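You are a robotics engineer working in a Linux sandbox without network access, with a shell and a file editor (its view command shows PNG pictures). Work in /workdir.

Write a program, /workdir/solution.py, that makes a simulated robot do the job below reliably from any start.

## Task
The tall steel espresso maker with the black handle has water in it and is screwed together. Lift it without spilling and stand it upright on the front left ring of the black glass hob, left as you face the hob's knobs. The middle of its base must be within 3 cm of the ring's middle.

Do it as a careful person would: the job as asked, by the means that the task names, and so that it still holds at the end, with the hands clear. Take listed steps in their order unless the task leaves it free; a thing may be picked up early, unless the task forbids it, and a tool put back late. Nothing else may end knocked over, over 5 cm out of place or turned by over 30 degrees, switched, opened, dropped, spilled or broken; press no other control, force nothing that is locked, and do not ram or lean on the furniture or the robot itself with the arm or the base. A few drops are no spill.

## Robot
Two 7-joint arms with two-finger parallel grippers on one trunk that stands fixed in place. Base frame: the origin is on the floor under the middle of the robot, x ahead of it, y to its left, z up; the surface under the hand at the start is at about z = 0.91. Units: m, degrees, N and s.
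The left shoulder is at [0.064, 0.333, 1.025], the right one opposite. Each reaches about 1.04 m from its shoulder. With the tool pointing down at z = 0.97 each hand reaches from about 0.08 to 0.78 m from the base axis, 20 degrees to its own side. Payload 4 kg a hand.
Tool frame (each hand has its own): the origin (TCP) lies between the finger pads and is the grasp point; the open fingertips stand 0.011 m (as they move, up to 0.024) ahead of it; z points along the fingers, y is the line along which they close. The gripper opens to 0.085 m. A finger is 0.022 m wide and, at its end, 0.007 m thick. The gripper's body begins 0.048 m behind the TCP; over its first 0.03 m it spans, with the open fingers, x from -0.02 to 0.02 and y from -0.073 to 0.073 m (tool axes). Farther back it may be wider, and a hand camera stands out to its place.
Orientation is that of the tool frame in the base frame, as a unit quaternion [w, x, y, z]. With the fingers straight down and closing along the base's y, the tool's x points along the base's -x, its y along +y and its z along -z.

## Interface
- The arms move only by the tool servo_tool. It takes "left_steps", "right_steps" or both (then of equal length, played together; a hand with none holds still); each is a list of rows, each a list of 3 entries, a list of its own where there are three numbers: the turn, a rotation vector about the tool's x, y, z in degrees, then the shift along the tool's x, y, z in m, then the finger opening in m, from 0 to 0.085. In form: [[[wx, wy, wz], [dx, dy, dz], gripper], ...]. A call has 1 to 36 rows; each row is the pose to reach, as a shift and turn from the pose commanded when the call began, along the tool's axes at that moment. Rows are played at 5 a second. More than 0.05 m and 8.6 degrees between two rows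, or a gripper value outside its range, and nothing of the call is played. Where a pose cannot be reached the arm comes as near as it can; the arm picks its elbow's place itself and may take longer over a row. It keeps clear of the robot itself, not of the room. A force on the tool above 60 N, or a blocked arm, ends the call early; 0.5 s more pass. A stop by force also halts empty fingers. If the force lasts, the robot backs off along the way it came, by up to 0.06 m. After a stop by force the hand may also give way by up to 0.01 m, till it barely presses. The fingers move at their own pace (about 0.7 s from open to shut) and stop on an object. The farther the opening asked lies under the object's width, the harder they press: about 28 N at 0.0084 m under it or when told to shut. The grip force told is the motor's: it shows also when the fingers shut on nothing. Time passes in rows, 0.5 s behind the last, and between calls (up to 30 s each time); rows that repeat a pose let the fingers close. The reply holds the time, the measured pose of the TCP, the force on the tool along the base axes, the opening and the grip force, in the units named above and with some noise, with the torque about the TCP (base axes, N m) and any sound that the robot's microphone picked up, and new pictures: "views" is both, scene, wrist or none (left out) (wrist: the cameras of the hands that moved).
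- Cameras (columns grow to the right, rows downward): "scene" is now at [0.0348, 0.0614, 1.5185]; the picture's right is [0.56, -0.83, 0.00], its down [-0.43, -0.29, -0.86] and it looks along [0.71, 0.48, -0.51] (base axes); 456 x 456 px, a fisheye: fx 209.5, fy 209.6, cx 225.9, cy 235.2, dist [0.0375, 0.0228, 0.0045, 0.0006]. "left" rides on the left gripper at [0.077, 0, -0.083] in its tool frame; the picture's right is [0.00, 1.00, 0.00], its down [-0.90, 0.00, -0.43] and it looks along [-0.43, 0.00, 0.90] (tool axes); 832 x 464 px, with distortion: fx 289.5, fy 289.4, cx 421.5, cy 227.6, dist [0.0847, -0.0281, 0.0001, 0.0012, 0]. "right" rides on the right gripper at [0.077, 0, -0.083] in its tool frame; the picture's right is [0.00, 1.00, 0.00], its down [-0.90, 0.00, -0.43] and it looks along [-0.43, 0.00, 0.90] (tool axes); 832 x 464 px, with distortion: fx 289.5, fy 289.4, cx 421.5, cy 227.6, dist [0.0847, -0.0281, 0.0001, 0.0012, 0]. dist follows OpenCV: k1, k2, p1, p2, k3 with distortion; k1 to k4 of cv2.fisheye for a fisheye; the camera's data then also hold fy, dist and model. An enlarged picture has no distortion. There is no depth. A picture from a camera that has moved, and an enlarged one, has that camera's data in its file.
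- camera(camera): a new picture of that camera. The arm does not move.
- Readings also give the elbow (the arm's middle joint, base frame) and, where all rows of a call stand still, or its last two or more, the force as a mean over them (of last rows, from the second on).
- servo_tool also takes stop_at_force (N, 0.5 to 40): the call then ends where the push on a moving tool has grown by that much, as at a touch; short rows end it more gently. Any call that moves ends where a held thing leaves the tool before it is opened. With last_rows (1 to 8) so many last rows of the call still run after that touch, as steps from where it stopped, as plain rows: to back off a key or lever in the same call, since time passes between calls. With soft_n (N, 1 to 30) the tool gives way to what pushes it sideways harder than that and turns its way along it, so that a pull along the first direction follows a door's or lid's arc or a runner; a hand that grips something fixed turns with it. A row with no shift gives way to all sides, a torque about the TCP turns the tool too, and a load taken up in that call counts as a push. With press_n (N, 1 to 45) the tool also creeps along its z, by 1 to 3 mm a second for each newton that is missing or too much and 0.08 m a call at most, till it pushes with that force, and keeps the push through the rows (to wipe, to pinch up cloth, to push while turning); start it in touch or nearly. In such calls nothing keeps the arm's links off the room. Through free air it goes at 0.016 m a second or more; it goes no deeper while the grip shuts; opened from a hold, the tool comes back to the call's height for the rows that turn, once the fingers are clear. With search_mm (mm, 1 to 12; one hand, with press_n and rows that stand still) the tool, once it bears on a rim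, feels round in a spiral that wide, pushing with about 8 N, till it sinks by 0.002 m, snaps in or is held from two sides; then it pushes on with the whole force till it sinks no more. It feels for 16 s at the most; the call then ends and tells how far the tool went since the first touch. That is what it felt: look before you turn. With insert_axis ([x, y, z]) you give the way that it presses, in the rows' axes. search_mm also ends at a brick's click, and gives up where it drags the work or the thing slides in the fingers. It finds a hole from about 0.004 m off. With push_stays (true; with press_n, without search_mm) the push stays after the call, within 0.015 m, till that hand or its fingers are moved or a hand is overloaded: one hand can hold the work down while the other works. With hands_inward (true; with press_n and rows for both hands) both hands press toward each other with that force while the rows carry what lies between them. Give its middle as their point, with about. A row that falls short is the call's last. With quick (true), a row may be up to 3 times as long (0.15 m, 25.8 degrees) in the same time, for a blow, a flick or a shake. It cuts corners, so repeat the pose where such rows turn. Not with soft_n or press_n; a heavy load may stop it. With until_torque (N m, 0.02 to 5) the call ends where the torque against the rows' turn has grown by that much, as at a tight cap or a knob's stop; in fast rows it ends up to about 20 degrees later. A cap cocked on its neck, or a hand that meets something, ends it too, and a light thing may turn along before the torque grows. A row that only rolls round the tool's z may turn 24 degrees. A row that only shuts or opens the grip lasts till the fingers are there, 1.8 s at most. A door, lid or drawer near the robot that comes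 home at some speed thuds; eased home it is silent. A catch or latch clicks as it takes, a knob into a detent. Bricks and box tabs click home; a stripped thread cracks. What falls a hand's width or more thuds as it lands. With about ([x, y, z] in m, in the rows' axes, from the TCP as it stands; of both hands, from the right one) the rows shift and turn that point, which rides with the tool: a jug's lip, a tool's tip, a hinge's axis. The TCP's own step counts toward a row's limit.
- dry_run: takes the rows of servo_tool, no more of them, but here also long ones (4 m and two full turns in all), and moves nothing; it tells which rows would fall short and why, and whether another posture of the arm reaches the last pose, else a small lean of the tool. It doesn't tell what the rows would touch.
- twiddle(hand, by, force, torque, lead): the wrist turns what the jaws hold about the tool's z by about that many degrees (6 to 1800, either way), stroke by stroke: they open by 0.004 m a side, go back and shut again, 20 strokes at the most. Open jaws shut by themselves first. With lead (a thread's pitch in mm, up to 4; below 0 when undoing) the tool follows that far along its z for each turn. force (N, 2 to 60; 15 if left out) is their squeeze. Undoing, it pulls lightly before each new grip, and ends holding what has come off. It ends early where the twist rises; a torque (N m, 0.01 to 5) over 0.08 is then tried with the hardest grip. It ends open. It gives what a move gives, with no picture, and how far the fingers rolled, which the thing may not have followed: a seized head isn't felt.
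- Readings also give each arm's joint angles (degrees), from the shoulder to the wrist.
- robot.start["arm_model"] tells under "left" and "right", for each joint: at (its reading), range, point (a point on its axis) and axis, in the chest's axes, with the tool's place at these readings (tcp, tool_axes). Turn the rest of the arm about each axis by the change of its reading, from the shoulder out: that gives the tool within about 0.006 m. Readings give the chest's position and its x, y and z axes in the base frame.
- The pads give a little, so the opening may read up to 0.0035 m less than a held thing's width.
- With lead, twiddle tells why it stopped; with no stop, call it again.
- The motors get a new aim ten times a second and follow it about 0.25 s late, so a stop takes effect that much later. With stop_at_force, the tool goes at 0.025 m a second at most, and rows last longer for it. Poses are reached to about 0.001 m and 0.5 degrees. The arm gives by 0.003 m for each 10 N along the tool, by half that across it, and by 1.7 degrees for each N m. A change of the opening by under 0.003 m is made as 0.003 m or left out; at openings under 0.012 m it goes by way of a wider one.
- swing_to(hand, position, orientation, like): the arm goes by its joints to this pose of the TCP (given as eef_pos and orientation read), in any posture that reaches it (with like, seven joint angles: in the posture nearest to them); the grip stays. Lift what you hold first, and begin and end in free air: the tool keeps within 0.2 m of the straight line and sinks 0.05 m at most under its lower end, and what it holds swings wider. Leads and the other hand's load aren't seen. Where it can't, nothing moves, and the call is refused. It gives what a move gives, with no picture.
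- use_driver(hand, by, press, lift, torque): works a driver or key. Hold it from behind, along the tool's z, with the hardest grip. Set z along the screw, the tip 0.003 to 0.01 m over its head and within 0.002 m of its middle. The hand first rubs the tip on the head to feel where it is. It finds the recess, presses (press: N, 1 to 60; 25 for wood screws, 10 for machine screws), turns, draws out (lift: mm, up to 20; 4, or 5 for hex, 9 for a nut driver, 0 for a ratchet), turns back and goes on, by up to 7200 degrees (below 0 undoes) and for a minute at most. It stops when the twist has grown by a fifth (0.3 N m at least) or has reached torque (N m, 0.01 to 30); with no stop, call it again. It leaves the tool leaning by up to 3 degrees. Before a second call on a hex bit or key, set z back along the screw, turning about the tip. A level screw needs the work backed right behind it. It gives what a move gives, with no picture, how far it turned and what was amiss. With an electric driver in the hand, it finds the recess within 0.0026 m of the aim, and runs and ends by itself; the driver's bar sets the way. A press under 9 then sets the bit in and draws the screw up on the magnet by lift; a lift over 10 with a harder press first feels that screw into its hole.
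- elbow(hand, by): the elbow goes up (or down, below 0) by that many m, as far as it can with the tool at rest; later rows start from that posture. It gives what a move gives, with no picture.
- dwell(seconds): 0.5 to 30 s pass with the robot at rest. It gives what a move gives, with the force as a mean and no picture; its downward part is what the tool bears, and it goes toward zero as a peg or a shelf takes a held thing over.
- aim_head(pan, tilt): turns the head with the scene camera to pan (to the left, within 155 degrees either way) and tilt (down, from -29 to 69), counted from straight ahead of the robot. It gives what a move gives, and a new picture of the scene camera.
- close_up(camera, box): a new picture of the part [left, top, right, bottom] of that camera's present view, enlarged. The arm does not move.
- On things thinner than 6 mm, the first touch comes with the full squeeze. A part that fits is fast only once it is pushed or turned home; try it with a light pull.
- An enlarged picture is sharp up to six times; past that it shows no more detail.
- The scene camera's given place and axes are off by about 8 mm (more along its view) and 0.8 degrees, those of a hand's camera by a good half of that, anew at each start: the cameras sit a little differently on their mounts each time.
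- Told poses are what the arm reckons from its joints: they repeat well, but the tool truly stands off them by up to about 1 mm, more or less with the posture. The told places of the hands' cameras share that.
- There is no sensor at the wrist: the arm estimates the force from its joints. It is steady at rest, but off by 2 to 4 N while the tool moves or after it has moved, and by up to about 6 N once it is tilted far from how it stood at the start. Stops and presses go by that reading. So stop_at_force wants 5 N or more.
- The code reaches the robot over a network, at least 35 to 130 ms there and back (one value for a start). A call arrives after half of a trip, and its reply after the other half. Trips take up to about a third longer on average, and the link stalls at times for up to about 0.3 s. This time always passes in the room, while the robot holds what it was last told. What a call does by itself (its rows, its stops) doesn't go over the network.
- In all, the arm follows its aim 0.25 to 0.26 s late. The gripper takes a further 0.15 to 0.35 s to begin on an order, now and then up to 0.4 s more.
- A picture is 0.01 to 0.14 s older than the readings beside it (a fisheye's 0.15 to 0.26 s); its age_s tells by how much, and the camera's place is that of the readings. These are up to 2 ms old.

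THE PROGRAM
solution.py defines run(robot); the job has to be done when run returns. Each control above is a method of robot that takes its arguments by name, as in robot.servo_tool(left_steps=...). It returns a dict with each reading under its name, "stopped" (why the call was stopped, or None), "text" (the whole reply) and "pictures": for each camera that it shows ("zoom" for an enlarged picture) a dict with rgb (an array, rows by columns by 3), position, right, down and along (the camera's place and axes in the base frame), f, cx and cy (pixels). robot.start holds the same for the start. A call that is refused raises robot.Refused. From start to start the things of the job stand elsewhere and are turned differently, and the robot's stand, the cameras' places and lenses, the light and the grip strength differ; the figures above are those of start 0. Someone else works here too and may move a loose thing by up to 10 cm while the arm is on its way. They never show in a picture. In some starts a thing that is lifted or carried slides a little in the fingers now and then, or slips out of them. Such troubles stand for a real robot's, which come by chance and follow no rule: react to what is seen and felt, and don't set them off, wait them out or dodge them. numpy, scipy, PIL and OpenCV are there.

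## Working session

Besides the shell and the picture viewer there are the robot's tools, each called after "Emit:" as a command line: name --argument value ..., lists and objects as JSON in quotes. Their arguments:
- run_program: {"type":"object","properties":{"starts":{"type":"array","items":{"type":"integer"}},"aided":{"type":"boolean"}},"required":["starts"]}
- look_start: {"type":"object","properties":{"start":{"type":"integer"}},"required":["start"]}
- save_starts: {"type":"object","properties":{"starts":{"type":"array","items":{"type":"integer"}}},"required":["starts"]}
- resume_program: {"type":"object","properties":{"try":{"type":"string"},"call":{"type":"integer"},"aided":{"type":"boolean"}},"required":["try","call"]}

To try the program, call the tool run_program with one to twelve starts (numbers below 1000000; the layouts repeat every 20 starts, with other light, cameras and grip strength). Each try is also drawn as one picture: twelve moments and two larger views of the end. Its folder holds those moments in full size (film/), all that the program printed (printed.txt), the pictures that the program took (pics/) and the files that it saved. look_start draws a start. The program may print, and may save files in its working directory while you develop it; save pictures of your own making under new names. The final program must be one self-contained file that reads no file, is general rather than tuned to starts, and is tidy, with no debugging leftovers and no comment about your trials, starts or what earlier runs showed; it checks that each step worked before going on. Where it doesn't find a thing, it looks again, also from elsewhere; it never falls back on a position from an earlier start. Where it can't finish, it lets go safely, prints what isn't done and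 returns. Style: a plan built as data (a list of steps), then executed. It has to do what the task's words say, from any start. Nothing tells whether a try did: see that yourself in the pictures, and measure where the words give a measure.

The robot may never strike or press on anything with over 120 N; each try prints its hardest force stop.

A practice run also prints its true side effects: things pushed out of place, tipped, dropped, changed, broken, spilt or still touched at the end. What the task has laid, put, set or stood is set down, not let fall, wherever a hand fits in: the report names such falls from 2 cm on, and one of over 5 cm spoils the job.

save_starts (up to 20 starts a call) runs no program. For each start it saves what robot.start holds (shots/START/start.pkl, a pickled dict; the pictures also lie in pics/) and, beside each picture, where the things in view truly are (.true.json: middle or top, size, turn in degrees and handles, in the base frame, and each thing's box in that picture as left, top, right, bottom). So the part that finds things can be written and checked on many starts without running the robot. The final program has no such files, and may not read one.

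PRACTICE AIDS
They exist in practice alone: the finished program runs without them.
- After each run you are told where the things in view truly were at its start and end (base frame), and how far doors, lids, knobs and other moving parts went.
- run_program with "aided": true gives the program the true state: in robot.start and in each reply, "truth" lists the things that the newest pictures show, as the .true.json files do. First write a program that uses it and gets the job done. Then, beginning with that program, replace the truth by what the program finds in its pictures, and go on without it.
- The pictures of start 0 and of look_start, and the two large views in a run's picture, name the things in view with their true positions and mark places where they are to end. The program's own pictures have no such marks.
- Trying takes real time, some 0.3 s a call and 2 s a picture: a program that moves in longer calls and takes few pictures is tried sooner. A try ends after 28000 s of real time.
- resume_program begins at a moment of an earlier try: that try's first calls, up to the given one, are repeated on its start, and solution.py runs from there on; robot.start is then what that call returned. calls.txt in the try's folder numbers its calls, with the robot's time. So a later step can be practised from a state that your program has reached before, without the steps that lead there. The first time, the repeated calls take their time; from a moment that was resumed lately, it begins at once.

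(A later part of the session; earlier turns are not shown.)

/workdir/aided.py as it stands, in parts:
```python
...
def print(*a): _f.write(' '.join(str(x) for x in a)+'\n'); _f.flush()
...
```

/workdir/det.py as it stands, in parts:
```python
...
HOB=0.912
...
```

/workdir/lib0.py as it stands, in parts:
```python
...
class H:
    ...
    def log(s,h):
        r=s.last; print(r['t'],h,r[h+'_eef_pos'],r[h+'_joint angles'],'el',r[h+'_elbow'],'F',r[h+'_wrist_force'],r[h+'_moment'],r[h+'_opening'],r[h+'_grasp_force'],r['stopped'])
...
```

```bash
cd /workdir; for r in 006_start20 006_start23 006_start29; do echo $r; grep -v '^like\|^   ' runs/$r/log.txt | cut -c1-230 | tail -n 15; done; python3 - <<'E'
import json,glob,numpy as np
for k in (0,7,17,19):
    T={}
    for f in glob.glob(f'shots/{k}/pics/*.true.json'):
        d=json.load(open(f)); d=d if isinstance(d,list) else d.get('things',d)
        for t in d: T[t['name']]=t
    r=np.array(T['front left ring']['top'])
    print(k,r,[(n,np.round(np.array(t['centre'])-r,2).tolist(),t.get('size')) for n,t in T.items() if 'centre' in t and 'size' in t and 'maker' not in n and t['centre'][0]<r[0]+0.2 and -0.9<t['centre'][1]-r[1]<0.6])
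E
```

```text
006_start20
35.2 left [0.7832, 0.0826, 1.0395] [-22.3, 66.2, -69.9, 101.9, -10.5, -47.6, 66.0] el [0.4109, 0.4839, 1.2] F [-0.5, -1.6, -3.5] [-0.55, -0.27, 0.3] 0.0851 0.1 None
36.6 left [0.8375, 0.0586, 1.0161] [-17.0, 71.4, -67.9, 89.8, -8.2, -41.7, 67.5] el [0.4372, 0.455, 1.164] F [1.6, 0.2, -5.1] [-0.55, -0.65, 0.03] 0.0851 0.1 None
39.0 left [0.907, 0.0272, 1.0156] [-8.8, 74.0, -64.8, 71.4, -11.0, -31.8, 69.6] el [0.4571, 0.401, 1.1471] F [-1.2, -1.9, -3.6] [-0.39, -0.39, 0.44] 0.0851 0.1 None
41.2 left [0.9069, 0.0277, 1.016] [-8.9, 73.9, -64.8, 71.4, -11.0, -32.0, 69.6] el [0.4571, 0.401, 1.1471] F [-0.8, -2.1, -3.0] [-0.29, -0.33, 0.38] 0.0756 39.0 None
44.1 left [0.9083, 0.0273, 1.0456] [-8.2, 70.0, -63.0, 70.4, -15.7, -29.7, 70.2] el [0.4481, 0.3951, 1.1739] F [1.2, -0.5, -13.1] [-0.52, -0.63, 0.02] 0.0756 38.9 None
LIFT 0.03
46.4 left [0.832, 0.0555, 1.0465] [-16.7, 67.0, -67.8, 90.1, -12.8, -40.5, 68.0] el [0.4262, 0.45, 1.194] F [1.5, -1.5, -11.9] [-0.36, -0.55, 0.23] 0.0756 39.0 None
elbow 0.12737475796441555
49.7 left [0.8319, 0.0548, 1.0461] [10.5, 46.2, -10.6, 91.2, 8.1, -38.1, 2.2] el [0.3591, 0.2801, 1.317] F [-0.9, -2.9, -11.6] [-0.23, -0.39, 0.55] 0.0756 39.0 None
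52.4 left [0.7414, 0.1575, 1.046] [-3.3, 37.7, -13.0, 113.5, 21.2, -51.8, -2.8] el [0.3148, 0.35, 1.3589] F [0.5, -0.6, -12.4] [-0.35, -0.47, 0.07] 0.0756 38.3 None
58.1 left [0.7419, 0.1562, 1.016] [-2.6, 41.7, -12.4, 114.1, 20.3, -56.1, -0.7] el [0.339, 0.3479, 1.3401] F [-0.1, -1.3, -7.0] [-0.4, -0.39, 0.33] 0.0756 38.7 stopped in row 24 (left hand): the force on the tool changed by as muc
60.8 left [0.742, 0.1562, 1.0147] [-2.6, 41.9, -12.4, 114.1, 20.3, -56.2, -0.6] el [0.3389, 0.3479, 1.339] F [-0.2, -0.3, -4.9] [-0.59, -0.57, 0.15] 0.0847 0.0 None
62.8 left [0.6693, 0.19, 1.0148] [-7.2, 37.8, -11.9, 128.2, 23.4, -65.8, 0.9] el [0.3141, 0.3679, 1.358] F [-0.3, -1.5, -3.5] [-0.33, -0.39, 0.26] 0.0847 0.1 None
64.8 left [0.6066, 0.2199, 1.155] [-17.8, 10.2, -15.3, 130.5, 38.4, -47.1, -21.2] el [0.1279, 0.358, 1.439] F [0.6, -1.2, -4.0] [-0.38, -0.42, 0.16] 0.0847 0.0 None
67.1 left [0.5804, 0.4382, 1.2002] [-31.1, 0.0, -4.0, 130.0, 44.4, -40.1, -32.7] el [0.0572, 0.334, 1.4461] F [-0.5, -3.3, -4.9] [-0.07, -0.69, 0.27] 0.0847 0.0 None
006_start23
35.7 right [0.7793, -0.1616, 1.0396] [51.9, 48.9, 33.2, 94.5, -70.8, -40.3, 26.3] el [0.262, -0.0819, 1.299] F [1.8, 0.1, 1.0] [-0.08, 0.73, -0.5] 0.0851 0.1 None
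37.1 right [0.8355, -0.181, 1.0159] [45.4, 54.8, 32.9, 85.7, -69.9, -36.2, 25.9] el [0.3068, -0.088, 1.2649] F [2.1, 1.2, -0.4] [-0.3, 0.2, -0.56] 0.0851 0.0 None
39.5 right [0.9066, -0.205, 1.0167] [37.9, 60.3, 33.2, 72.2, -72.6, -30.4, 31.7] el [0.3539, -0.1099, 1.23] F [2.4, 0.2, 0.3] [-0.15, 0.47, -0.48] 0.0851 0.0 None
41.9 right [0.9063, -0.2052, 1.017] [37.9, 60.1, 33.1, 72.3, -72.9, -30.3, 32.0] el [0.353, -0.1098, 1.2309] F [1.5, -0.7, 3.3] [-0.11, 0.65, -0.45] 0.0747 35.4 None
44.6 right [0.9073, -0.2055, 1.0451] [37.7, 57.4, 33.1, 71.3, -77.0, -28.6, 38.3] el [0.3461, -0.1171, 1.2479] F [2.6, 0.7, -7.4] [0.0, 0.53, -0.46] 0.0747 34.6 None
LIFT 0.029
46.8 right [0.8282, -0.2185, 1.0463] [42.9, 49.4, 32.8, 90.6, -62.0, -35.4, 22.3] el [0.3002, -0.116, 1.2959] F [2.7, 0.9, -6.5] [-0.06, 0.61, -0.57] 0.0747 34.4 None
49.4 right [0.7993, -0.0926, 1.046] [53.7, 52.1, 32.0, 84.4, -80.0, -39.1, 37.0] el [0.2629, -0.0651, 1.281] F [2.6, -0.3, -6.8] [0.0, 0.39, -0.42] 0.0747 34.6 None
51.9 right [0.7699, 0.0312, 1.0464] [59.0, 55.4, 25.8, 72.6, -93.0, -46.2, 52.1] el [0.244, -0.035, 1.262] F [2.1, -0.5, -6.2] [0.05, 0.61, -0.38] 0.0747 34.8 None
54.3 right [0.7414, 0.1553, 1.0452] [62.4, 62.9, 20.3, 53.5, -102.1, -54.4, 66.3] el [0.2389, -0.0, 1.215] F [2.4, 0.2, -5.9] [0.01, 0.57, -0.45] 0.0747 34.8 None
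60.2 right [0.7408, 0.156, 1.0169] [62.5, 65.4, 20.3, 53.5, -101.3, -54.8, 63.6] el [0.242, 0.0079, 1.198] F [2.4, 0.7, -1.4] [-0.18, 0.4, -0.55] 0.0747 34.4 stopped in row 24 (right hand): the force on the tool changed by as much
63.2 right [0.7408, 0.1561, 1.0157] [62.5, 65.5, 20.2, 53.5, -101.3, -54.8, 63.5] el [0.2419, 0.008, 1.1969] F [3.0, 2.0, 1.4] [-0.04, 0.45, -0.62] 0.0851 0.0 None
65.2 right [0.6619, 0.1704, 1.0164] [70.1, 61.4, 19.5, 63.2, -100.3, -60.1, 57.9] el [0.1921, 0.0161, 1.224] F [2.7, 0.3, 1.7] [0.05, 0.53, -0.58] 0.0851 0.0 None
67.4 right [0.5936, 0.1822, 1.1559] [75.7, 48.8, 17.9, 61.8, -105.2, -67.6, 73.0] el [0.144, -0.023, 1.301] F [3.3, 0.9, 1.2] [-0.19, 0.49, -0.62] 0.0851 0.1 None
76.0 right [0.5795, -0.4405, 1.1996] [-19.0, -0.2, 8.5, 130.6, 44.4, -40.6, -32.7] el [0.0569, -0.335, 1.4461] F [3.4, 0.3, 1.6] [-0.05, 0.48, -0.46] 0.0851 0.1 None
006_start29
37.5 right [0.7946, -0.2614, 1.0159] [30.2, 50.5, 6.4, 87.1, -75.7, -60.4, 39.4] el [0.3442, -0.171, 1.2922] F [-0.2, 1.7, -1.7] [-0.16, -0.32, 0.02] 0.0851 0.0 None
39.8 right [0.8575, -0.3032, 1.017] [24.1, 54.7, 8.0, 77.4, -73.7, -53.7, 43.2] el [0.3762, -0.1942, 1.2671] F [-1.9, 0.2, -0.6] [-0.19, -0.14, 0.25] 0.0851 0.1 None
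42.1 right [0.8574, -0.3034, 1.0171] [24.1, 54.6, 8.0, 77.4, -73.7, -53.7, 43.2] el [0.3759, -0.194, 1.2681] F [-1.7, 0.4, -0.3] [-0.18, -0.02, 0.15] 0.0749 36.6 None
44.1 right [0.8588, -0.3038, 1.0449] [23.9, 52.2, 7.6, 76.0, -76.6, -53.0, 48.3] el [0.3668, -0.2001, 1.282] F [-0.9, 1.1, -10.2] [-0.28, -0.48, -0.03] 0.0749 36.0 None
LIFT 0.029
46.2 right [0.7769, -0.3065, 1.0464] [27.8, 44.4, 8.1, 94.3, -71.7, -58.0, 37.3] el [0.3242, -0.1968, 1.325] F [-0.2, 1.8, -9.4] [0.08, -0.35, -0.04] 0.0749 36.7 None
48.6 right [0.7561, -0.1912, 1.0458] [36.0, 45.3, 4.2, 92.8, -74.5, -62.9, 39.6] el [0.3049, -0.158, 1.3209] F [0.7, 1.6, -9.5] [0.03, -0.34, -0.08] 0.0749 36.4 None
51.0 right [0.7347, -0.0754, 1.0464] [44.1, 47.7, 1.3, 86.5, -78.7, -66.0, 44.7] el [0.2871, -0.1169, 1.3081] F [0.5, -0.9, -8.1] [0.14, -0.19, 0.24] 0.0749 36.3 None
53.4 right [0.7127, 0.0402, 1.0456] [51.0, 52.0, -1.3, 76.1, -81.9, -68.2, 52.0] el [0.273, -0.0761, 1.284] F [-1.2, 0.4, -8.5] [0.19, -0.15, 0.0] 0.0749 36.8 None
55.9 right [0.6913, 0.1555, 1.0461] [57.0, 58.6, -3.5, 61.3, -83.8, -69.2, 61.0] el [0.2601, -0.0321, 1.244] F [0.4, 0.1, -8.0] [0.05, -0.17, 0.07] 0.0749 36.3 None
61.5 right [0.6913, 0.1559, 1.017] [57.2, 61.0, -3.0, 62.0, -82.8, -69.3, 57.6] el [0.2642, -0.0241, 1.2289] F [-0.1, 1.3, -3.7] [-0.09, -0.13, 0.13] 0.0749 36.4 stopped in row 24 (right hand): the force on the tool changed by as 
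63.8 right [0.6914, 0.1558, 1.0169] [57.2, 61.0, -3.0, 62.0, -82.8, -69.3, 57.6] el [0.2642, -0.0241, 1.2289] F [-1.3, 1.1, -0.9] [-0.01, -0.29, 0.18] 0.0851 0.1 None
65.8 right [0.6121, 0.1698, 1.017] [63.5, 58.1, -4.3, 69.2, -84.8, -76.2, 53.6] el [0.224, -0.0129, 1.2481] F [0.6, -0.7, -1.1] [0.14, -0.17, 0.3] 0.0851 0.1 None
67.7 right [0.5437, 0.1815, 1.1576] [68.5, 46.1, -7.4, 65.9, -90.5, -82.9, 69.1] el [0.176, -0.051, 1.3171] F [-1.1, -0.6, -1.8] [0.02, -0.4, 0.17] 0.0851 0.0 None
75.5 right [0.5798, -0.4398, 1.1998] [-28.1, 0.0, -0.8, 130.3, 44.2, -40.4, -32.3] el [0.0569, -0.3349, 1.446] F [-0.4, 0.7, -1.1] [0.12, -0.3, 0.11] 0.0851 0.0 None
0 [0.745 0.155 0.912] [('espresso cup', [0.01, 0.26, 0.03], [0.084, 0.06, 0.056]), ('teaspoon', [-0.02, 0.37, 0.01], [0.14, 0.029, 0.014]), ('saucer', [-0.06, 0.45, 0.01], [0.12, 0.118, 0.016])]
7 [0.695 0.105 0.912] [('espresso cup', [-0.1, 0.28, 0.03], [0.084, 0.06, 0.056])]
17 [0.695 0.155 0.912] []
19 [0.695 0.205 0.912] [('espresso cup', [0.01, 0.26, 0.03], [0.084, 0.06, 0.056]), ('teaspoon', [-0.01, 0.37, 0.01], [0.14, 0.029, 0.014]), ('saucer', [-0.06, 0.46, 0.01], [0.12, 0.118, 0.016])]
```

```bash
cd /workdir; cat > main.py <<'E'
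"""Lift the espresso maker and stand it on the front left ring of the hob.

The head camera finds the maker, the rings and what else stands on the hob. One hand,
guided by its own camera, takes the maker round its body from the side, carries it
upright a little above the glass and sets it down. Lengths are in m, angles in degrees.
"""
from collections import namedtuple

import cv2
import numpy as np
from scipy.optimize import least_squares
from scipy.spatial.transform import Rotation

UP = np.array([0.0, 0.0, 1.0])
HOB_Z = 0.912
HOB_AREA = ([0.80, -0.05], [0.30, 0.50])        # middle and half size of the part searched
RING_RADIUS = 0.111
BODY_WIDTH = 0.075
POT_RADIUS = 0.075                              # with its handle

OPEN, SHUT = 0.085, 0.0
PITCH = 8                                       # the fingers point this far below level
GRASP_HEIGHT = 0.104
LIFT = 0.04
VIEW_HEIGHT = 0.25
PARK_HEIGHT = 0.29
TOLERANCE = 0.018
ATTEMPTS = 8

SIDE = {"left": 1, "right": -1}
SHOULDER = {hand: np.array([0.064, 0.333 * side, 1.025]) for hand, side in SIDE.items()}
UPPER_ARM, FOREARM, HAND_LENGTH = 0.421, 0.314, 0.31
HAND_RADIUS = 0.075
EASY_LOAD = 33.3                                # N m at the shoulder, maker included

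Grasp = namedtuple("Grasp", "hand azimuth swivel")
Posture = namedtuple("Posture", "elbow reach load bend twist")
Obstacle = namedtuple("Obstacle", "place radius")
Step = namedtuple("Step", "name action arguments", defaults=[()])


class Setback(Exception):
    """A step did not have the result that it should."""


# Geometry

def heading(azimuth):
    return np.array([np.cos(np.radians(azimuth)), np.sin(np.radians(azimuth)), 0.0])


def azimuth_of(vector):
    return np.degrees(np.arctan2(vector[1], vector[0]))


def wrapped(angle):
    return (angle + 180) % 360 - 180


def unit(vector):
    return vector / np.linalg.norm(vector)


def above(place, height=0.0):
    return np.array([place[0], place[1], HOB_Z + height])


def apart(a, b):
    return float(np.hypot(a[0] - b[0], a[1] - b[1]))


def tool_axes(azimuth):
    """Axes of a hand that points along the azimuth with its camera on top."""
    along = np.cos(np.radians(PITCH)) * heading(azimuth) - np.sin(np.radians(PITCH)) * UP
    across = heading(azimuth - 90)
    return np.column_stack([np.cross(across, along), across, along])


# Pictures

def project(picture, points):
    axes = np.array([picture["right"], picture["down"], picture["along"]])
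    x, y, depth = np.moveaxis((points - picture["position"]) @ axes.T, -1, 0)
    x, y = x / np.maximum(depth, 1e-3), y / np.maximum(depth, 1e-3)
    square = x * x + y * y
    if picture.get("model") == "fisheye":
        radius = np.sqrt(square) + 1e-9
        angle = np.arctan(radius)
        scale = angle * np.polyval([*picture["dist"][::-1], 1], angle * angle) / radius
        x, y = x * scale, y * scale
    elif picture.get("model") == "radial":
        k1, k2, p1, p2, k3 = picture["dist"]
        square = np.minimum(square, 2.5)
        scale = np.polyval([k3, k2, k1, 1], square)
        x, y = (x * scale + 2 * p1 * x * y + p2 * (square + 2 * x * x),
                y * scale + p1 * (square + 2 * y * y) + 2 * p2 * x * y)
    return picture["cx"] + picture["f"] * x, picture["cy"] + picture.get("fy", picture["f"]) * y


def log_colours(picture, blur):
    return np.log(cv2.GaussianBlur(picture["rgb"].astype(np.float32), (0, 0), blur) + 12)


def brightness(picture, blur=0.8):
    return log_colours(picture, blur).mean(axis=2)


def sample(picture, image, points):
    """Values of an image where the points appear; NaN outside it."""
    x, y = (np.float32(a).reshape(len(points), -1) for a in project(picture, points))
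    return cv2.remap(image, x, y, cv2.INTER_LINEAR, borderValue=np.nan).reshape(points.shape[:-1])


def contrast(light, dark, scale):
    return np.nan_to_num(np.tanh((light - dark) / scale)).mean(axis=-1)


def grid(middle, reach, step):
    axes = [m + s * np.arange(-np.ceil(r / s), np.ceil(r / s) + 1)
            for m, r, s in np.broadcast(middle, reach, step)]
    return np.stack(np.meshgrid(*axes, indexing="ij"), axis=-1).reshape(-1, len(axes))


def search(score, middle, reach, step, rounds=3):
    """The best-scoring point of a grid, refined on ever finer grids, and its score."""
    for _ in range(rounds):
        points = grid(middle, reach, step)
        scores = np.concatenate([score(points[i:i + 1000]) for i in range(0, len(points), 1000)])
        middle, reach, step = points[np.argmax(scores)], np.multiply(step, 1.2), np.divide(step, 2.5)
    return middle, scores.max()


def sample_arcs(picture, image, places, circles, span, count):
    """Samples on the camera's side of level circles (radius, height) round each place."""
    x, y = places[:, 0, None], places[:, 1, None]
    angle = np.arctan2(picture["position"][1] - y, picture["position"][0] - x)
    angle = angle + np.radians(np.linspace(-span, span, count))
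    return [sample(picture, image, np.stack(np.broadcast_arrays(
        x + radius * np.cos(angle), y + radius * np.sin(angle), HOB_Z + height), axis=-1))
        for radius, height in circles]


def find_camera_offset(picture, tcp, axes):
    """How far a hand camera is off its told place (tool axes), from the open finger pads."""
    (inner, outer), (back, tip), top, margin = (0.0440, 0.0495), (-0.0245, 0.0105), 0.011, 0.0007
    edges = [(y, z, dy, 0) for y, dy in ((inner, 1), (outer, -1))
             for z in np.linspace(back + 0.003, tip - 0.002, 6)]
    edges += [(y, z, 0, dz) for z, dz in ((back, 1), (tip, -1))
              for y in np.linspace(inner + 0.0015, outer - 0.0015, 3)]
    on_pad, off_pad = (np.array([(top, side * (y + shift * dy), z + shift * dz)
                                 for side in (1, -1) for y, z, dy, dz in edges])
                       for shift in (margin, -margin))
    image = brightness(picture, 1.5)

    def score(offsets):
        light, dark = (sample(picture, image, tcp + (points - offsets[:, None]) @ axes.T)
                       for points in (on_pad, off_pad))
        return contrast(light, dark, 1.0)

    return search(score, [0, 0, 0], 0.014, 0.001)


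def find_pot(picture, middle, reach):
    """Place of the upright maker, by the light and dark bands of its steel, or None."""
    bands = [(0.0368, 0.0745), (0.0368, 0.0825), (0.0368, 0.066), (0.0368, 0.0585), (0.0368, 0.0505),
             (0.041, 0.040), (0.053, 0.002), (0.032, 0.170), (0.0372, 0.115)]
    image = brightness(picture)

    def score(places):
        seam, over, under, collar, neck, cone, foot, lid, body = sample_arcs(
            picture, image, places, bands, 72, 17)
        return (0.4 * contrast(seam, np.maximum(over, under), 0.4) + 0.3 * contrast(neck, collar, 0.4)
                + 0.15 * contrast(cone, foot, 0.8) + 0.15 * contrast(lid, body, 0.8))

    place, quality = search(score, middle[:2], reach, 0.003, rounds=4)
    note("pot", place, quality)
    return above(place) if quality > 0.5 else None


def find_handle(picture, pot):
    """Azimuth of the handle: the black lever on the bright lid points to it."""
    lever = [(0.005, 0.171), (0.006, 0.176), (0.034, 0.182), (0.042, 0.182), (0.042, 0.165)]
    rim, eye = above(pot, 0.172), picture["position"]
    plane = rim + np.pad(grid([0, 0], 70, 1) / 1000, ((0, 0), (0, 1))).reshape(141, 141, 3)
    lid = sample(picture, brightness(picture, 0.6), plane).T.copy()
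    lid = np.nan_to_num(np.tanh((lid - np.nanmedian(lid[45:96, 45:96]) + 0.45) / 0.3))

    def match(azimuth):
        corners = np.array([above(pot, height) + radius * heading(azimuth) + side * heading(azimuth + 90)
                            for radius, height in lever for side in (-0.006, 0.006)])
        outline = eye + (corners - eye) * (rim[2] - eye[2]) / (corners[:, 2:] - eye[2]) - rim
        model = np.zeros((125, 125), np.float32)
        cv2.circle(model, np.int32(16 * (62 - 5.5 * heading(azimuth)[:2])), 16 * 49, 1, -1, shift=4)
        cv2.fillConvexPoly(model, cv2.convexHull(np.int32(16 * (62 + 1000 * outline[:, :2]))), 0, shift=4)
        return cv2.matchTemplate(lid, model, cv2.TM_CCOEFF_NORMED).max()

    return max(range(-180, 180, 3), key=match)


def find_ring(picture, middle, reach, other=None):
    """Middle of a large white ring on the glass that is not the other one, or None."""
    image = brightness(picture)

    def fit(radius):
        def score(places):
            circles = [(radius, 0), (radius - 0.009, 0), (radius + 0.009, 0)]
            line, inside, outside = sample_arcs(picture, image, places, circles, 176, 45)
            free = other is None or np.linalg.norm(places - other[:2], axis=1) > 2 * radius
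            return contrast(line, np.maximum(inside, outside), 0.3) * free
        return search(score, middle[:2], reach, 0.003)

    place, quality = max((fit(RING_RADIUS * scale) for scale in (0.97, 1.0, 1.03)), key=lambda f: f[1])
    note("ring", place, quality)
    return above(place) if quality > 0.2 else None


def find_front_left_ring(picture):
    """The two large rings are the front ones; the knobs face the robot."""
    first = find_ring(picture, *HOB_AREA)
    second = None if first is None else find_ring(picture, *HOB_AREA, other=first)
    if second is None or abs(first[0] - second[0]) > 0.5 * abs(first[1] - second[1]):
        return None
    return max(first, second, key=lambda ring: ring[1])


def find_obstacles(picture):
    """The glass jar, by the brown coffee in it, and its open lid, by the teal seal."""
    red, green, blue = np.moveaxis(log_colours(picture, 1.5), -1, 0)
    kinds = [(red - green, [(0.05, 0.015), (0.05, 0.03), (0.05, 0.045)], 50, 0.065),
             (green - red, [(0.045, 0.108), (0.05, 0.108)], 170, 0.06)]
    obstacles = []
    for tint, circles, span, radius in kinds:
        tint = tint - np.median(tint)
        place, quality = search(
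            lambda places: np.nan_to_num(sample_arcs(picture, tint, places, circles, span, 15)).mean(axis=(0, 2)),
            *HOB_AREA, 0.008, rounds=2)
        note("obstacle", place, quality)
        if quality > 0.08:
            obstacles.append(Obstacle(above(place), radius))
    return obstacles


# Arm postures and paths

def posture(hand, tcp, azimuth, swivel=0):
    """The arm with its elbow turned by swivel from the top; None out of reach."""
    shoulder, along = SHOULDER[hand], tool_axes(azimuth)[:, 2]
    wrist = tcp - HAND_LENGTH * along
    reach = np.linalg.norm(wrist - shoulder)
    if not 0.26 < reach < 0.725:
        return None
    line = (wrist - shoulder) / reach
    side = unit(np.cross(UP, line))
    out = np.cos(np.radians(swivel)) * np.cross(line, side) + np.sin(np.radians(swivel)) * side
    part = (reach ** 2 + UPPER_ARM ** 2 - FOREARM ** 2) / (2 * reach)
    elbow = shoulder + part * line + np.sqrt(UPPER_ARM ** 2 - part ** 2) * out
    forearm, hinge = unit(wrist - elbow), np.cross(out, line)
    masses = [(2.33, shoulder + 0.51 * (elbow - shoulder)), (1.61, (elbow + wrist) / 2),
              (2.2, wrist + 0.48 * (tcp - wrist)), (0.9, tcp)]
    load = sum(9.81 * mass * (point - shoulder) for mass, point in masses) @ heading(azimuth_of(elbow - shoulder))
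    twist = np.degrees(np.arctan2(along @ hinge, along @ np.cross(forearm, hinge)))
    return Posture(elbow, reach, load, np.degrees(np.arccos(forearm @ along)), twist)


def strain(arm):
    """Zero for a posture that is clear of the joints' limits, a straight wrist and the counter."""
    if arm is None:
        return 1000.0
    return (0.6 * max(0, 28 - arm.bend) + 2 * max(0, arm.bend - 85) + 0.3 * max(0, abs(arm.twist) - 90)
            + 300 * max(0, 1.17 - arm.elbow[2]) + 300 * max(0, arm.reach - 0.69))


def crowding(obstacles, start, end, radius):
    """How far a disc that moves from start to end cuts into the room left round the obstacles."""
    total, way = 0.0, (end - start)[:2]
    for obstacle in obstacles:
        share = np.clip((obstacle.place - start)[:2] @ way / (way @ way + 1e-9), 0, 1)
        total += max(0, radius + obstacle.radius + 0.02 - apart(obstacle.place, start[:2] + share * way))
    return total


def grasp_cost(grasp, pot, handle, obstacles):
    hand, azimuth, swivel = grasp
    way = heading(azimuth)
    arms = [posture(hand, above(pot, height) - back * way, azimuth, swivel)
            for back, height in ((0, GRASP_HEIGHT + 0.015), (0.18, GRASP_HEIGHT + 0.015), (0.2, VIEW_HEIGHT))]
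    if arms[0] is None:
        return np.inf
    turn = abs(wrapped(azimuth - handle))
    return (max(map(strain, arms)) + 8 * max(0, arms[0].load - EASY_LOAD) + 0.08 * abs(swivel)
            + 0.15 * max(0, turn - 60) + 0.1 * max(0, turn - 90) ** 2 + 0.15 * max(0, abs(azimuth) - 35)
            + 600 * crowding(obstacles, pot - 0.02 * way, pot - 0.4 * way, HAND_RADIUS)
            + (hand == "right"))


def best_grasp(pot, handle, obstacles):
    grasps = [Grasp(hand, azimuth, swivel) for hand in SIDE
              for azimuth in range(-75, 76, 5) for swivel in range(-60, 61, 10)]
    return min(grasps, key=lambda grasp: grasp_cost(grasp, pot, handle, obstacles))


def carry_path(grasp, pot, ring, obstacles):
    """Places and azimuths on the way: first towards the shoulder, then across to the ring."""
    last = min(range(-40, 61, 5), key=lambda azimuth: abs(azimuth - grasp.azimuth)
               + 10 * strain(posture(grasp.hand, above(ring, GRASP_HEIGHT), azimuth)))
    inward = azimuth_of(SHOULDER[grasp.hand] - pot)

    def cost(corner):
        return (apart(pot, corner) + apart(corner, ring) + 20 * crowding(obstacles, pot, corner, POT_RADIUS)
                + 20 * crowding(obstacles, corner, ring, POT_RADIUS))

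    corner = min((pot + length * heading(inward + turn) for length in np.arange(0.08, 0.3, 0.03)
                  for turn in (0, -15, 15, -30, 30)), key=lambda place: cost(place))
    count = int(np.ceil(apart(corner, ring) / 0.12))
    return [(corner + (ring - corner) * share, grasp.azimuth + (last - grasp.azimuth) * share)
            for share in np.linspace(0, 1, count + 1)]


def joint_angles(start, hand, tcp, azimuth, swivel):
    """Joint angles for a pose, with the elbow up and the wrist bent back."""
    model, chest = start["arm_model"][hand], np.array(start["chest position"])
    arm = posture(hand, tcp, azimuth, swivel)
    if arm is None:
        raise Setback("the place is out of reach")

    def error(angles):
        turn, shift, points = np.eye(3), chest, []
        for axis, point, angle in zip(np.array(model["axis"]), np.array(model["point"]), angles - model["at"]):
            points.append(turn @ point + shift)
            turn = turn @ Rotation.from_rotvec(unit(axis) * angle, degrees=True).as_matrix()
            shift = points[-1] - turn @ point
        tilt = Rotation.from_matrix(np.array(model["tool_axes"]) @ turn.T @ tool_axes(azimuth)).as_rotvec()
        return np.r_[10 * (turn @ model["tcp"] + shift - tcp), 3 * tilt, 0.5 * (points[3] - arm.elbow)]

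    limits = ([-170, -120, -170, 2, -170, -115, -170], [170, 120, 170, 145, 170, 0, 170])
    return least_squares(error, [0, 30, 0, 100, 0, -30, 0], bounds=limits).x.tolist()


class Arm:
    """One arm with its gripper and its camera."""

    def __init__(self, robot, hand):
        self.robot, self.hand = robot, hand
        self.reading = robot.start
        self.grip = OPEN
        self.camera_offset, self.offset_quality = np.zeros(3), 0.25

    def read(self, name):
        return self.reading[f"{self.hand}_{name}"]

    @property
    def tcp(self):
        return np.array(self.read("eef_pos"))

    @property
    def axes(self):
        return Rotation.from_quat(np.roll(self.read("orientation"), -1)).as_matrix()

    @property
    def azimuth(self):
        return azimuth_of(self.axes[:, 2])

    def play(self, rows, **options):
        """Plays rows of turn and shift; tells why they were stopped, if they were."""
        steps = [[list(map(float, turn)), list(map(float, shift)), self.grip] for turn, shift in rows]
        self.reading = self.robot.servo_tool(**{f"{self.hand}_steps": steps}, **options)
        return self.reading["stopped"]

    def glide(self, shift, azimuth=None, step=0.03, **options):
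        """Moves in a straight line, by a shift in the base's axes."""
        turn = np.zeros(3)
        if azimuth is not None:
            turn = Rotation.from_matrix(self.axes.T @ tool_axes(azimuth)).as_rotvec(degrees=True)
        count = int(np.clip(max(np.linalg.norm(shift) / step, np.linalg.norm(turn) / 4) + 1, 1, 35))
        shares = [*np.arange(1, count + 1) / count, 1]
        return self.play([(turn * share, self.axes.T @ shift * share) for share in shares], **options)

    def move(self, tcp, azimuth=None, step=0.03):
        stopped = self.glide(tcp - self.tcp, azimuth, step)
        self.confirm(stopped, tcp)

    def swing(self, tcp, azimuth, swivel=0):
        orientation = np.roll(Rotation.from_matrix(tool_axes(azimuth)).as_quat(), 1)
        self.reading = self.robot.swing_to(
            hand=self.hand, position=tcp.tolist(), orientation=orientation.tolist(),
            like=joint_angles(self.robot.start, self.hand, tcp, azimuth, swivel))
        self.confirm(self.reading["stopped"], tcp)

    def confirm(self, stopped, tcp):
        if stopped or np.linalg.norm(self.tcp - tcp) > 0.012:
            raise Setback(f"the {self.hand} hand: {stopped or 'it fell short'}")

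    def set_grip(self, grip):
        self.grip = grip
        self.play([(np.zeros(3), np.zeros(3))] * 5)

    def raise_elbow(self):
        top = posture(self.hand, self.tcp, self.azimuth)
        if top is not None and top.elbow[2] - self.read("elbow")[2] > 0.04:
            self.reading = self.robot.elbow(hand=self.hand, by=float(top.elbow[2] - self.read("elbow")[2]))

    def park(self):
        place = above([0.58, 0.44 * SIDE[self.hand]], PARK_HEIGHT)
        if np.linalg.norm(self.tcp - place) > 0.02:
            self.swing(place, 0)

    def picture(self):
        picture = dict(self.robot.camera(camera=self.hand)["pictures"][self.hand])
        if self.grip == OPEN:
            offset, quality = find_camera_offset(picture, self.tcp, self.axes)
            if quality > self.offset_quality:
                self.camera_offset, self.offset_quality = offset, quality
                note("offset", offset, quality)
        picture["position"] = picture["position"] + self.axes @ self.camera_offset
        return picture


class Job:
    """What is known of the scene, and the steps that work on it."""

    def __init__(self, robot):
        self.robot = robot
        self.arms = {hand: Arm(robot, hand) for hand in SIDE}
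        self.pot = self.handle = self.ring = self.grasp = None
        self.obstacles = []

    @property
    def arm(self):
        return self.arms[self.grasp.hand]

    def grasp_point(self, place, azimuth, back=0.004, height=GRASP_HEIGHT):
        return above(place, height) - back * heading(azimuth)

    def raise_hands(self):
        for hand, arm in self.arms.items():
            arm.move(above(arm.tcp + [0, 0.05 * SIDE[hand], 0], PARK_HEIGHT))

    def park_hands(self):
        for arm in self.arms.values():
            arm.park()

    def head_picture(self, pan, tilt):
        """An enlarged picture of the hob."""
        wide = self.robot.aim_head(pan=pan, tilt=tilt)["pictures"]["scene"]
        x, y = project(wide, above(HOB_AREA[0], 0.02))
        box = [int(x) - 100, int(y) - 80, int(x) + 100, int(y) + 70]
        return self.robot.close_up(camera="scene", box=box)["pictures"]["zoom"]

    def viewpoints(self):
        """Pictures of the whole hob, each from another place."""
        yield self.head_picture(0, 35)
        for hand, arm in self.arms.items():
            arm.swing(above([0.5, 0.1 * SIDE[hand] - 0.05], PARK_HEIGHT), 0)
            picture = arm.picture()
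            arm.park()
            yield picture
        yield self.head_picture(-10, 45)

    def survey(self):
        ring = None
        for picture in self.viewpoints():
            self.pot = find_pot(picture, *HOB_AREA)
            ring = find_front_left_ring(picture) if ring is None else ring
            if self.pot is not None and ring is not None:
                self.ring = ring
                self.handle = find_handle(picture, self.pot)
                self.obstacles = find_obstacles(picture)
                self.grasp = best_grasp(self.pot, self.handle, self.obstacles)
                note("survey", self.pot, self.handle, self.grasp)
                return
        raise Setback("no upright espresso maker is seen" if self.pot is None else "the ring is not seen")

    def measure_ring(self):
        """Looks at the ring from close by; what the head saw is corrected by the difference."""
        azimuth = azimuth_of(self.ring - SHOULDER[self.grasp.hand])
        self.arm.swing(self.grasp_point(self.ring, azimuth, 0.15, VIEW_HEIGHT), azimuth)
        ring = find_ring(self.arm.picture(), self.ring, 0.08)
        if ring is None:
            raise Setback("the hand's camera does not show the ring")
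        error, self.ring = ring - self.ring, ring
        self.pot = self.pot + error
        self.obstacles = [Obstacle(place + error, radius) for place, radius in self.obstacles]

    def face_pot(self):
        """Looks down at the maker along the way in, till that way suits what is seen."""
        for _ in range(4):
            hand, azimuth, swivel = self.grasp
            self.arm.swing(self.grasp_point(self.pot, azimuth, 0.2, VIEW_HEIGHT), azimuth, swivel)
            picture = self.arm.picture()
            expected, self.pot = self.pot, find_pot(picture, self.pot, 0.15)
            if self.pot is None:
                raise Setback("the hand's camera does not show the espresso maker")
            handle = find_handle(picture, self.pot)
            note("handle", handle)
            if abs(wrapped(handle - self.handle)) > 25:
                self.handle = handle
            scene = (self.pot, self.handle, self.obstacles)
            best = best_grasp(*scene)
            note("cost", self.grasp, grasp_cost(self.grasp, *scene), best, grasp_cost(best, *scene))
            if grasp_cost(self.grasp, *scene) > grasp_cost(best, *scene) + 5:
                if best.hand != hand:
                    self.arm.park()
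                self.grasp = best
            elif apart(expected, self.pot) < 0.04:
                return
        raise Setback("no way in to the espresso maker holds")

    def approach(self, back, height):
        azimuth = self.grasp.azimuth
        self.arm.move(self.grasp_point(self.pot, azimuth, back, height), azimuth, step=0.02)
        pot = find_pot(self.arm.picture(), self.pot, 0.03)
        if pot is None or apart(pot, self.pot) > 0.015:
            raise Setback("the espresso maker is no longer where it was")
        self.pot = pot

    def enclose(self):
        azimuth = self.grasp.azimuth
        self.arm.move(self.grasp_point(self.pot, azimuth), azimuth, step=0.01)
        find_pot(self.arm.picture(), self.pot, 0.02)

    def holding(self):
        return self.arm.grip == SHUT and abs(self.arm.read("opening") - BODY_WIDTH) < 0.005

    def check_hold(self):
        self.arm.picture()
        if not self.holding():
            raise Setback("the espresso maker is not in the fingers")

    def grip(self):
        self.arm.set_grip(SHUT)
        self.check_hold()

    def lift(self):
        self.arm.move(self.arm.tcp + LIFT * UP, step=0.006)
        self.check_hold()

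    def carry(self):
        for place, azimuth in carry_path(self.grasp, self.pot, self.ring, self.obstacles):
            self.arm.move(self.grasp_point(place, azimuth, height=GRASP_HEIGHT + LIFT), azimuth, step=0.016)
            self.check_hold()
            self.arm.raise_elbow()
            self.pot = place

    def lower(self):
        """Goes down till the hob bears the maker; tells whether a touch was felt."""
        drop = self.arm.tcp[2] - (HOB_Z + GRASP_HEIGHT - 0.008)
        return self.arm.glide(-drop * UP, step=0.002, stop_at_force=9)

    def set_down(self):
        self.lower()
        self.check_hold()

    def let_go(self):
        self.arm.set_grip(OPEN)
        if self.arm.read("opening") < OPEN - 0.003:
            raise Setback("the fingers did not open")

    def withdraw(self):
        arm = self.arm
        if arm.tcp[2] < HOB_Z + VIEW_HEIGHT - 0.02:
            arm.move(arm.tcp - 0.09 * heading(arm.azimuth), step=0.015)
            arm.move(above(arm.tcp - 0.07 * heading(arm.azimuth), PARK_HEIGHT - 0.02))

    def verify(self):
        picture = self.arm.picture()
        pot, ring = find_pot(picture, self.ring, 0.12), find_ring(picture, self.ring, 0.02)
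        if pot is None:
            raise Setback("the espresso maker is not seen upright on the ring")
        miss = apart(pot, self.ring if ring is None else ring)
        if miss > TOLERANCE:
            raise Setback(f"the espresso maker stands {100 * miss:.1f} cm off the ring's middle")
        print(f"The espresso maker stands on the front left ring, {1000 * miss:.0f} mm off its middle.")

    def back_off(self):
        """Sets down what is held, opens the fingers and gets clear."""
        if self.grasp is None:
            return
        if self.holding():
            self.lower()
        if self.arm.grip == SHUT:
            self.let_go()
        self.withdraw()


PREPARATION = [Step("raise the hands", Job.raise_hands)]
PLAN = [
    Step("clear the view", Job.park_hands),
    Step("survey the hob", Job.survey),
    Step("measure the ring", Job.measure_ring),
    Step("face the espresso maker", Job.face_pot),
    Step("come down", Job.approach, (0.18, GRASP_HEIGHT + 0.03)),
    *(Step("come closer", Job.approach, (back, GRASP_HEIGHT)) for back in (0.13, 0.09, 0.05)),
    Step("reach round the body", Job.enclose),
    Step("grip", Job.grip),
    Step("lift", Job.lift),
    Step("carry to the ring", Job.carry),
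    Step("set down", Job.set_down),
    Step("let go", Job.let_go),
    Step("withdraw", Job.withdraw),
    Step("check the result", Job.verify),
]
RECOVERY = [Step("back off", Job.back_off)]


def execute(job, steps):
    """Runs the steps in order; tells whether all of them worked."""
    for step in steps:
        note("STEP", step.name)
        try:
            step.action(job, *step.arguments)
        except (Setback, job.robot.Refused) as trouble:
            print(f"Step '{step.name}' failed: {trouble}")
            return False
    return True


def run(robot):
    job = Job(robot)
    execute(job, PREPARATION)
    for _ in range(ATTEMPTS):
        if execute(job, PLAN):
            return
        execute(job, RECOVERY)
    print("Not done: the espresso maker does not stand on the front left ring.")
E
cat > dev.py <<'E'


# ---- development wrapper
import pickle
_log = open("log.txt", "w"); _shots = []; _state = {}
def _fmt(a):
    if isinstance(a, np.ndarray): return str(np.round(a, 4).tolist())
    if isinstance(a, (float, np.floating)): return "%.2f" % a
    return str(a)
def note(*a):
    if a[0] == "STEP": _state["step"] = a[1]
    _log.write(" ".join(map(_fmt, a)) + "\n"); _log.flush()
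class _Spy:
    def __init__(s, robot): s.r = robot; s.start = robot.start; s.Refused = robot.Refused; s.last = robot.start
    def __getattr__(s, name):
        def call(**k):
            r = getattr(s.r, name)(**k)
            h = k.get("hand") or next((h for h in SIDE if h + "_steps" in k), None)
            if h:
                s.last = r
                note("   ", name, r["t"], h, r[h + "_eef_pos"], np.round(r[h + "_joint angles"]).astype(int).tolist(), "el", r[h + "_elbow"][2], "F", r[h + "_wrist_force"], r[h + "_opening"], r[h + "_grasp_force"], r["stopped"] or "", [l for l in r["text"].split("\n") if "sound" in l.lower() or "heard" in l.lower()] or "")
            for cam, p in r.get("pictures", {}).items():
                q = dict(p); q["rgb"] = cv2.imencode(".png", p["rgb"])[1]
                _shots.append(dict(step=_state.get("step"), cam=cam, pic=q, truth=r.get("truth"), state={a: b for a, b in s.last.items() if a not in ("pictures", "text", "truth", "arm_model")}))
                tr = [(t["centre"], t["yaw"], t["tilt"]) for t in r.get("truth") or [] if t["name"] == "espresso maker boiler"]
                note("    pic", len(_shots) - 1, cam, tr or "")
            return r
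        return call
_run = run
def run(robot):
    try:
        spy = _Spy(robot)
        if "prelude" in globals(): prelude(spy)
        _run(spy)
    finally:
        pickle.dump(_shots, open("shots.pkl", "wb"))
E
cat > t8.py <<'E'
import pickle,time,numpy as np
src=open('main.py').read(); exec(src)
def note(*a): print('   ',a[0],np.round(a[1],3),round(float(a[2]),2),end='')
S=pickle.load(open('cal.pkl','rb'))
for s in S:
    if s['n'] in('hob',):
        pic=s['pic']; t=time.time(); print(s['run'],s['th']['espresso maker boiler']['centre'])
        p=find_pot(pic,*HOB_AREA); r=find_front_left_ring(pic); print(); o=find_obstacles(pic); h=find_handle(pic,p); g=best_grasp(p,h,o)
        print('\n  ',[np.round(x.place-p,3)[:2].tolist() for x in o],h,g,round(grasp_cost(g,p,h,o),1),[(np.round(a[:2],2).tolist(),round(b)) for a,b in carry_path(g,p,r,o)],'%.1fs'%(time.time()-t))
for s in S:
    if s['n'] in('at','grip') and s['run'][2]=='6':
        c=np.array(s['th']['espresso maker boiler']['centre']) if 'espresso maker boiler' in s['th'] else s['pose'][0]
        print(c,end=''); find_pot(s['pic'],c,0.02); print()
E
python3 t8.py
```

```text
004_start0 [0.911, 0.026, 0.946]
    pot [0.877 0.038] 0.83    ring [0.725 0.16 ] 0.78    ring [ 0.723 -0.25 ] 0.8
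    obstacle [1.013 0.206] 0.19    obstacle [0.933 0.299] 0.26
   [[0.136, 0.168], [0.056, 0.261]] -99 Grasp(hand='left', azimuth=-35, swivel=20) 2.2 [([0.81, 0.08], -35), ([0.72, 0.16], -35)] 4.0s
004_start17 [0.748, -0.121, 0.946]
    pot [ 0.748 -0.124] 0.89    ring [ 0.692 -0.279] 0.91    ring [0.696 0.149] 0.91
    obstacle [0.899 0.046] 0.23    obstacle [0.816 0.153] 0.36
   [[0.151, 0.17], [0.068, 0.277]] -99 Grasp(hand='left', azimuth=-35, swivel=0) 0.6 [([0.7, -0.03], -35), ([0.7, 0.06], -35), ([0.7, 0.15], -35)] 4.0s
004_start19 [0.861, 0.069, 0.946]
    pot [0.888 0.063] 0.84    ring [0.722 0.201] 0.91    ring [ 0.711 -0.233] 0.91
    obstacle [1.045 0.243] 0.2    obstacle [0.965 0.345] 0.26
   [[0.156, 0.18], [0.076, 0.282]] -99 Grasp(hand='left', azimuth=-35, swivel=20) 2.2 [([0.82, 0.11], -35), ([0.77, 0.15], -35), ([0.72, 0.2], -35)] 4.3s
004_start9 [0.861, -0.306, 0.946]
    pot [ 0.862 -0.294] 0.7    ring [0.702 0.173] 0.93    ring [ 0.691 -0.261] 0.89
    obstacle [ 1.024 -0.13 ] 0.19    obstacle [ 0.939 -0.013] 0.36
   [[0.162, 0.164], [0.078, 0.281]] -108 Grasp(hand='right', azimuth=-35, swivel=0) 3.0 [([0.79, -0.26], -35), ([0.77, -0.15], -30), ([0.75, -0.04], -25), ([0.72, 0.07], -20), ([0.7, 0.17], -15)] 4.2s
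006_start20 [0.911, 0.026, 0.946]
    pot [0.9   0.034] 0.87    ring [ 0.738 -0.26 ] 0.92    ring [0.743 0.159] 0.89
    obstacle [1.043 0.203] 0.19    obstacle [0.963 0.302] 0.26
   [[0.143, 0.169], [0.063, 0.268]] -96 Grasp(hand='left', azimuth=-25, swivel=40) 4.8 [([0.83, 0.08], -25), ([0.79, 0.12], -25), ([0.74, 0.16], -25)] 4.3s
006_start23 [0.911, -0.207, 0.946]
    pot [ 0.913 -0.204] 0.86    ring [ 0.743 -0.276] 0.9    ring [0.744 0.157] 0.87
    obstacle [ 1.061 -0.039] 0.2    obstacle [0.982 0.075] 0.37
   [[0.147, 0.165], [0.069, 0.279]] -102 Grasp(hand='right', azimuth=-20, swivel=20) 6.4 [([0.84, -0.17], -20), ([0.81, -0.06], -18), ([0.78, 0.05], -17), ([0.74, 0.16], -15)] 4.3s
006_start27 [0.778, -0.171, 0.946]
    pot [ 0.78  -0.173] 0.9    ring [0.696 0.101] 0.93    ring [ 0.693 -0.33 ] 0.92
    obstacle [ 0.931 -0.007] 0.21    obstacle [0.845 0.105] 0.36
   [[0.151, 0.166], [0.065, 0.278]] -99 Grasp(hand='left', azimuth=-35, swivel=-30) 3.0 [([0.7, 0.01], -35), ([0.7, 0.1], -35)] 4.3s
006_start28 [0.911, -0.113, 0.946]
    pot [ 0.944 -0.126] 0.9    ring [0.765 0.203] 0.79    ring [ 0.764 -0.246] 0.48
    obstacle [1.096 0.049] 0.2    obstacle [1.016 0.166] 0.34
   [[0.152, 0.176], [0.072, 0.292]] -93 Grasp(hand='right', azimuth=0, swivel=50) 18.1 [([0.87, -0.1], 0), ([0.83, -0.0], 0), ([0.8, 0.1], 0), ([0.76, 0.2], 0)] 4.1s
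006_start29 [0.861, -0.306, 0.946]
    pot [ 0.87  -0.306] 0.7    ring [ 0.696 -0.278] 0.93    ring [0.692 0.157] 0.89
    obstacle [ 1.019 -0.143] 0.2    obstacle [ 0.933 -0.023] 0.36
   [[0.149, 0.163], [0.062, 0.283]] -105 Grasp(hand='right', azimuth=-35, swivel=0) 2.5 [([0.8, -0.27], -35), ([0.77, -0.16], -30), ([0.75, -0.06], -25), ([0.72, 0.05], -20), ([0.69, 0.16], -15)] 4.3s
006_start32 [0.911, -0.07, 0.946]
    pot [ 0.918 -0.065] 0.88    ring [ 0.746 -0.322] 0.89    ring [0.755 0.111] 0.84
    obstacle [1.072 0.11 ] 0.19    obstacle [0.992 0.214] 0.3
   [[0.154, 0.175], [0.074, 0.279]] -99 Grasp(hand='right', azimuth=-10, swivel=30) 20.1 [([0.84, -0.05], -10), ([0.8, 0.03], -10), ([0.75, 0.11], -10)] 4.2s
[0.911 0.026 0.946]    pot [0.919 0.022] 0.31
[0.911 0.026 0.946]    pot [0.919 0.022] 0.32
[ 0.911 -0.207  0.946]    pot [ 0.927 -0.211] 0.23
[ 0.912 -0.207  0.946]    pot [ 0.929 -0.212] 0.22
[ 0.778 -0.171  0.946]    pot [ 0.793 -0.181] 0.23
[ 0.778 -0.172  0.946]    pot [ 0.792 -0.182] 0.23
[ 0.911 -0.113  0.946]    pot [ 0.928 -0.112] 0.2
[ 0.911 -0.113  0.946]    pot [ 0.926 -0.116] 0.17
[ 0.861 -0.306  0.946]    pot [ 0.867 -0.309] 0.34
[ 0.861 -0.306  0.946]    pot [ 0.867 -0.309] 0.33
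[ 0.911 -0.07   0.946]    pot [ 0.918 -0.071] 0.29
[ 0.911 -0.07   0.946]    pot [ 0.919 -0.071] 0.31
```

```bash
cd /workdir; sed -i 's/\[(0.05, 0.015), (0.05, 0.03), (0.05, 0.045)\]/[(0.05, 0.045), (0.05, 0.06), (0.05, 0.075)]/' main.py
cat > t6.py <<'E'
import pickle,itertools,time
from det import *
L=pickle.load(open('L.pkl','rb'))
src=open('main.py').read()
old='lever = [(0.005, 0.171), (0.006, 0.176), (0.034, 0.182), (0.042, 0.182), (0.042, 0.165)]'
V={'refl':lambda s:s.replace(old,'lever = [(0.005, 0.170), (0.006, 0.176), (0.034, 0.181), (0.042, 0.181), (0.042, 0.160)]'),
'mask':lambda s:s.replace('return cv2.matchTemplate(lid, model, cv2.TM_CCOEFF_NORMED).max()','return cv2.matchTemplate(lid, model, cv2.TM_CCOEFF_NORMED,mask=mask).max()').replace('    def match(azimuth):','    g=grid([0,0],62,1).reshape(125,125,2).transpose(1,0,2); d=unit((eye-rim)[:2]); mask=np.float32((np.linalg.norm(g,axis=2)<46)|((g@d>0)&(np.linalg.norm(g,axis=2)<62)))\n    def match(azimuth):')}
V['both']=lambda s:V['mask'](V['refl'](s))
for k,f in V.items():
  ns={}; exec(f(src),ns); print(k)
  for name in ['hob','end','look0','check']:
    print('  ',name,[int(ns['find_handle'](pic,np.array([*c,HOB]))-yaw) for n,pic,img,c,yaw in L if n==name])
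E
time python3 t6.py
```

```text
refl
   hob [10, 1, -2, -11, 4, -5, 1, 4, -5, 4]
   end [2, 2, -5, 2, 1, 2, 3, 1, -1]
   look0 [-5, -5, -8, -17, -5, -5, -5, -2, -11, -2]
   check [-10, -1, -8, -4, -2, -7, 0, -5, -1]
mask
   hob [-11, 1, 4, -11, -5, -5, -2, 4, -11, 1]
   end [2, 2, 1, -4, -2, -1, 6, 1, -1]
   look0 [-8, -17, -11, -20, -8, -5, -11, 1, -20, -2]
   check [-10, -10, -11, -7, -8, -7, -3, -8, -1]
both
   hob [1, 1, 10, -5, 1, 1, 1, 10, -2, 4]
   end [5, 5, 4, -1, 4, 2, 9, 4, 5]
   look0 [1, -8, -5, -11, 1, -2, -8, 1, -14, 1]
   check [-7, -4, -8, -4, -2, -4, 0, -5, 2]
real	0m41.943s
user	0m41.812s
sys	0m0.262s
```

```bash
cd /workdir; sed -i 's/lever = \[(0.005, 0.171), (0.006, 0.176), (0.034, 0.182), (0.042, 0.182), (0.042, 0.165)\]/lever = [(0.005, 0.170), (0.006, 0.176), (0.034, 0.181), (0.042, 0.181), (0.042, 0.160)]/' main.py; cat main.py dev.py > solution.py
```

```text
(no output)
```

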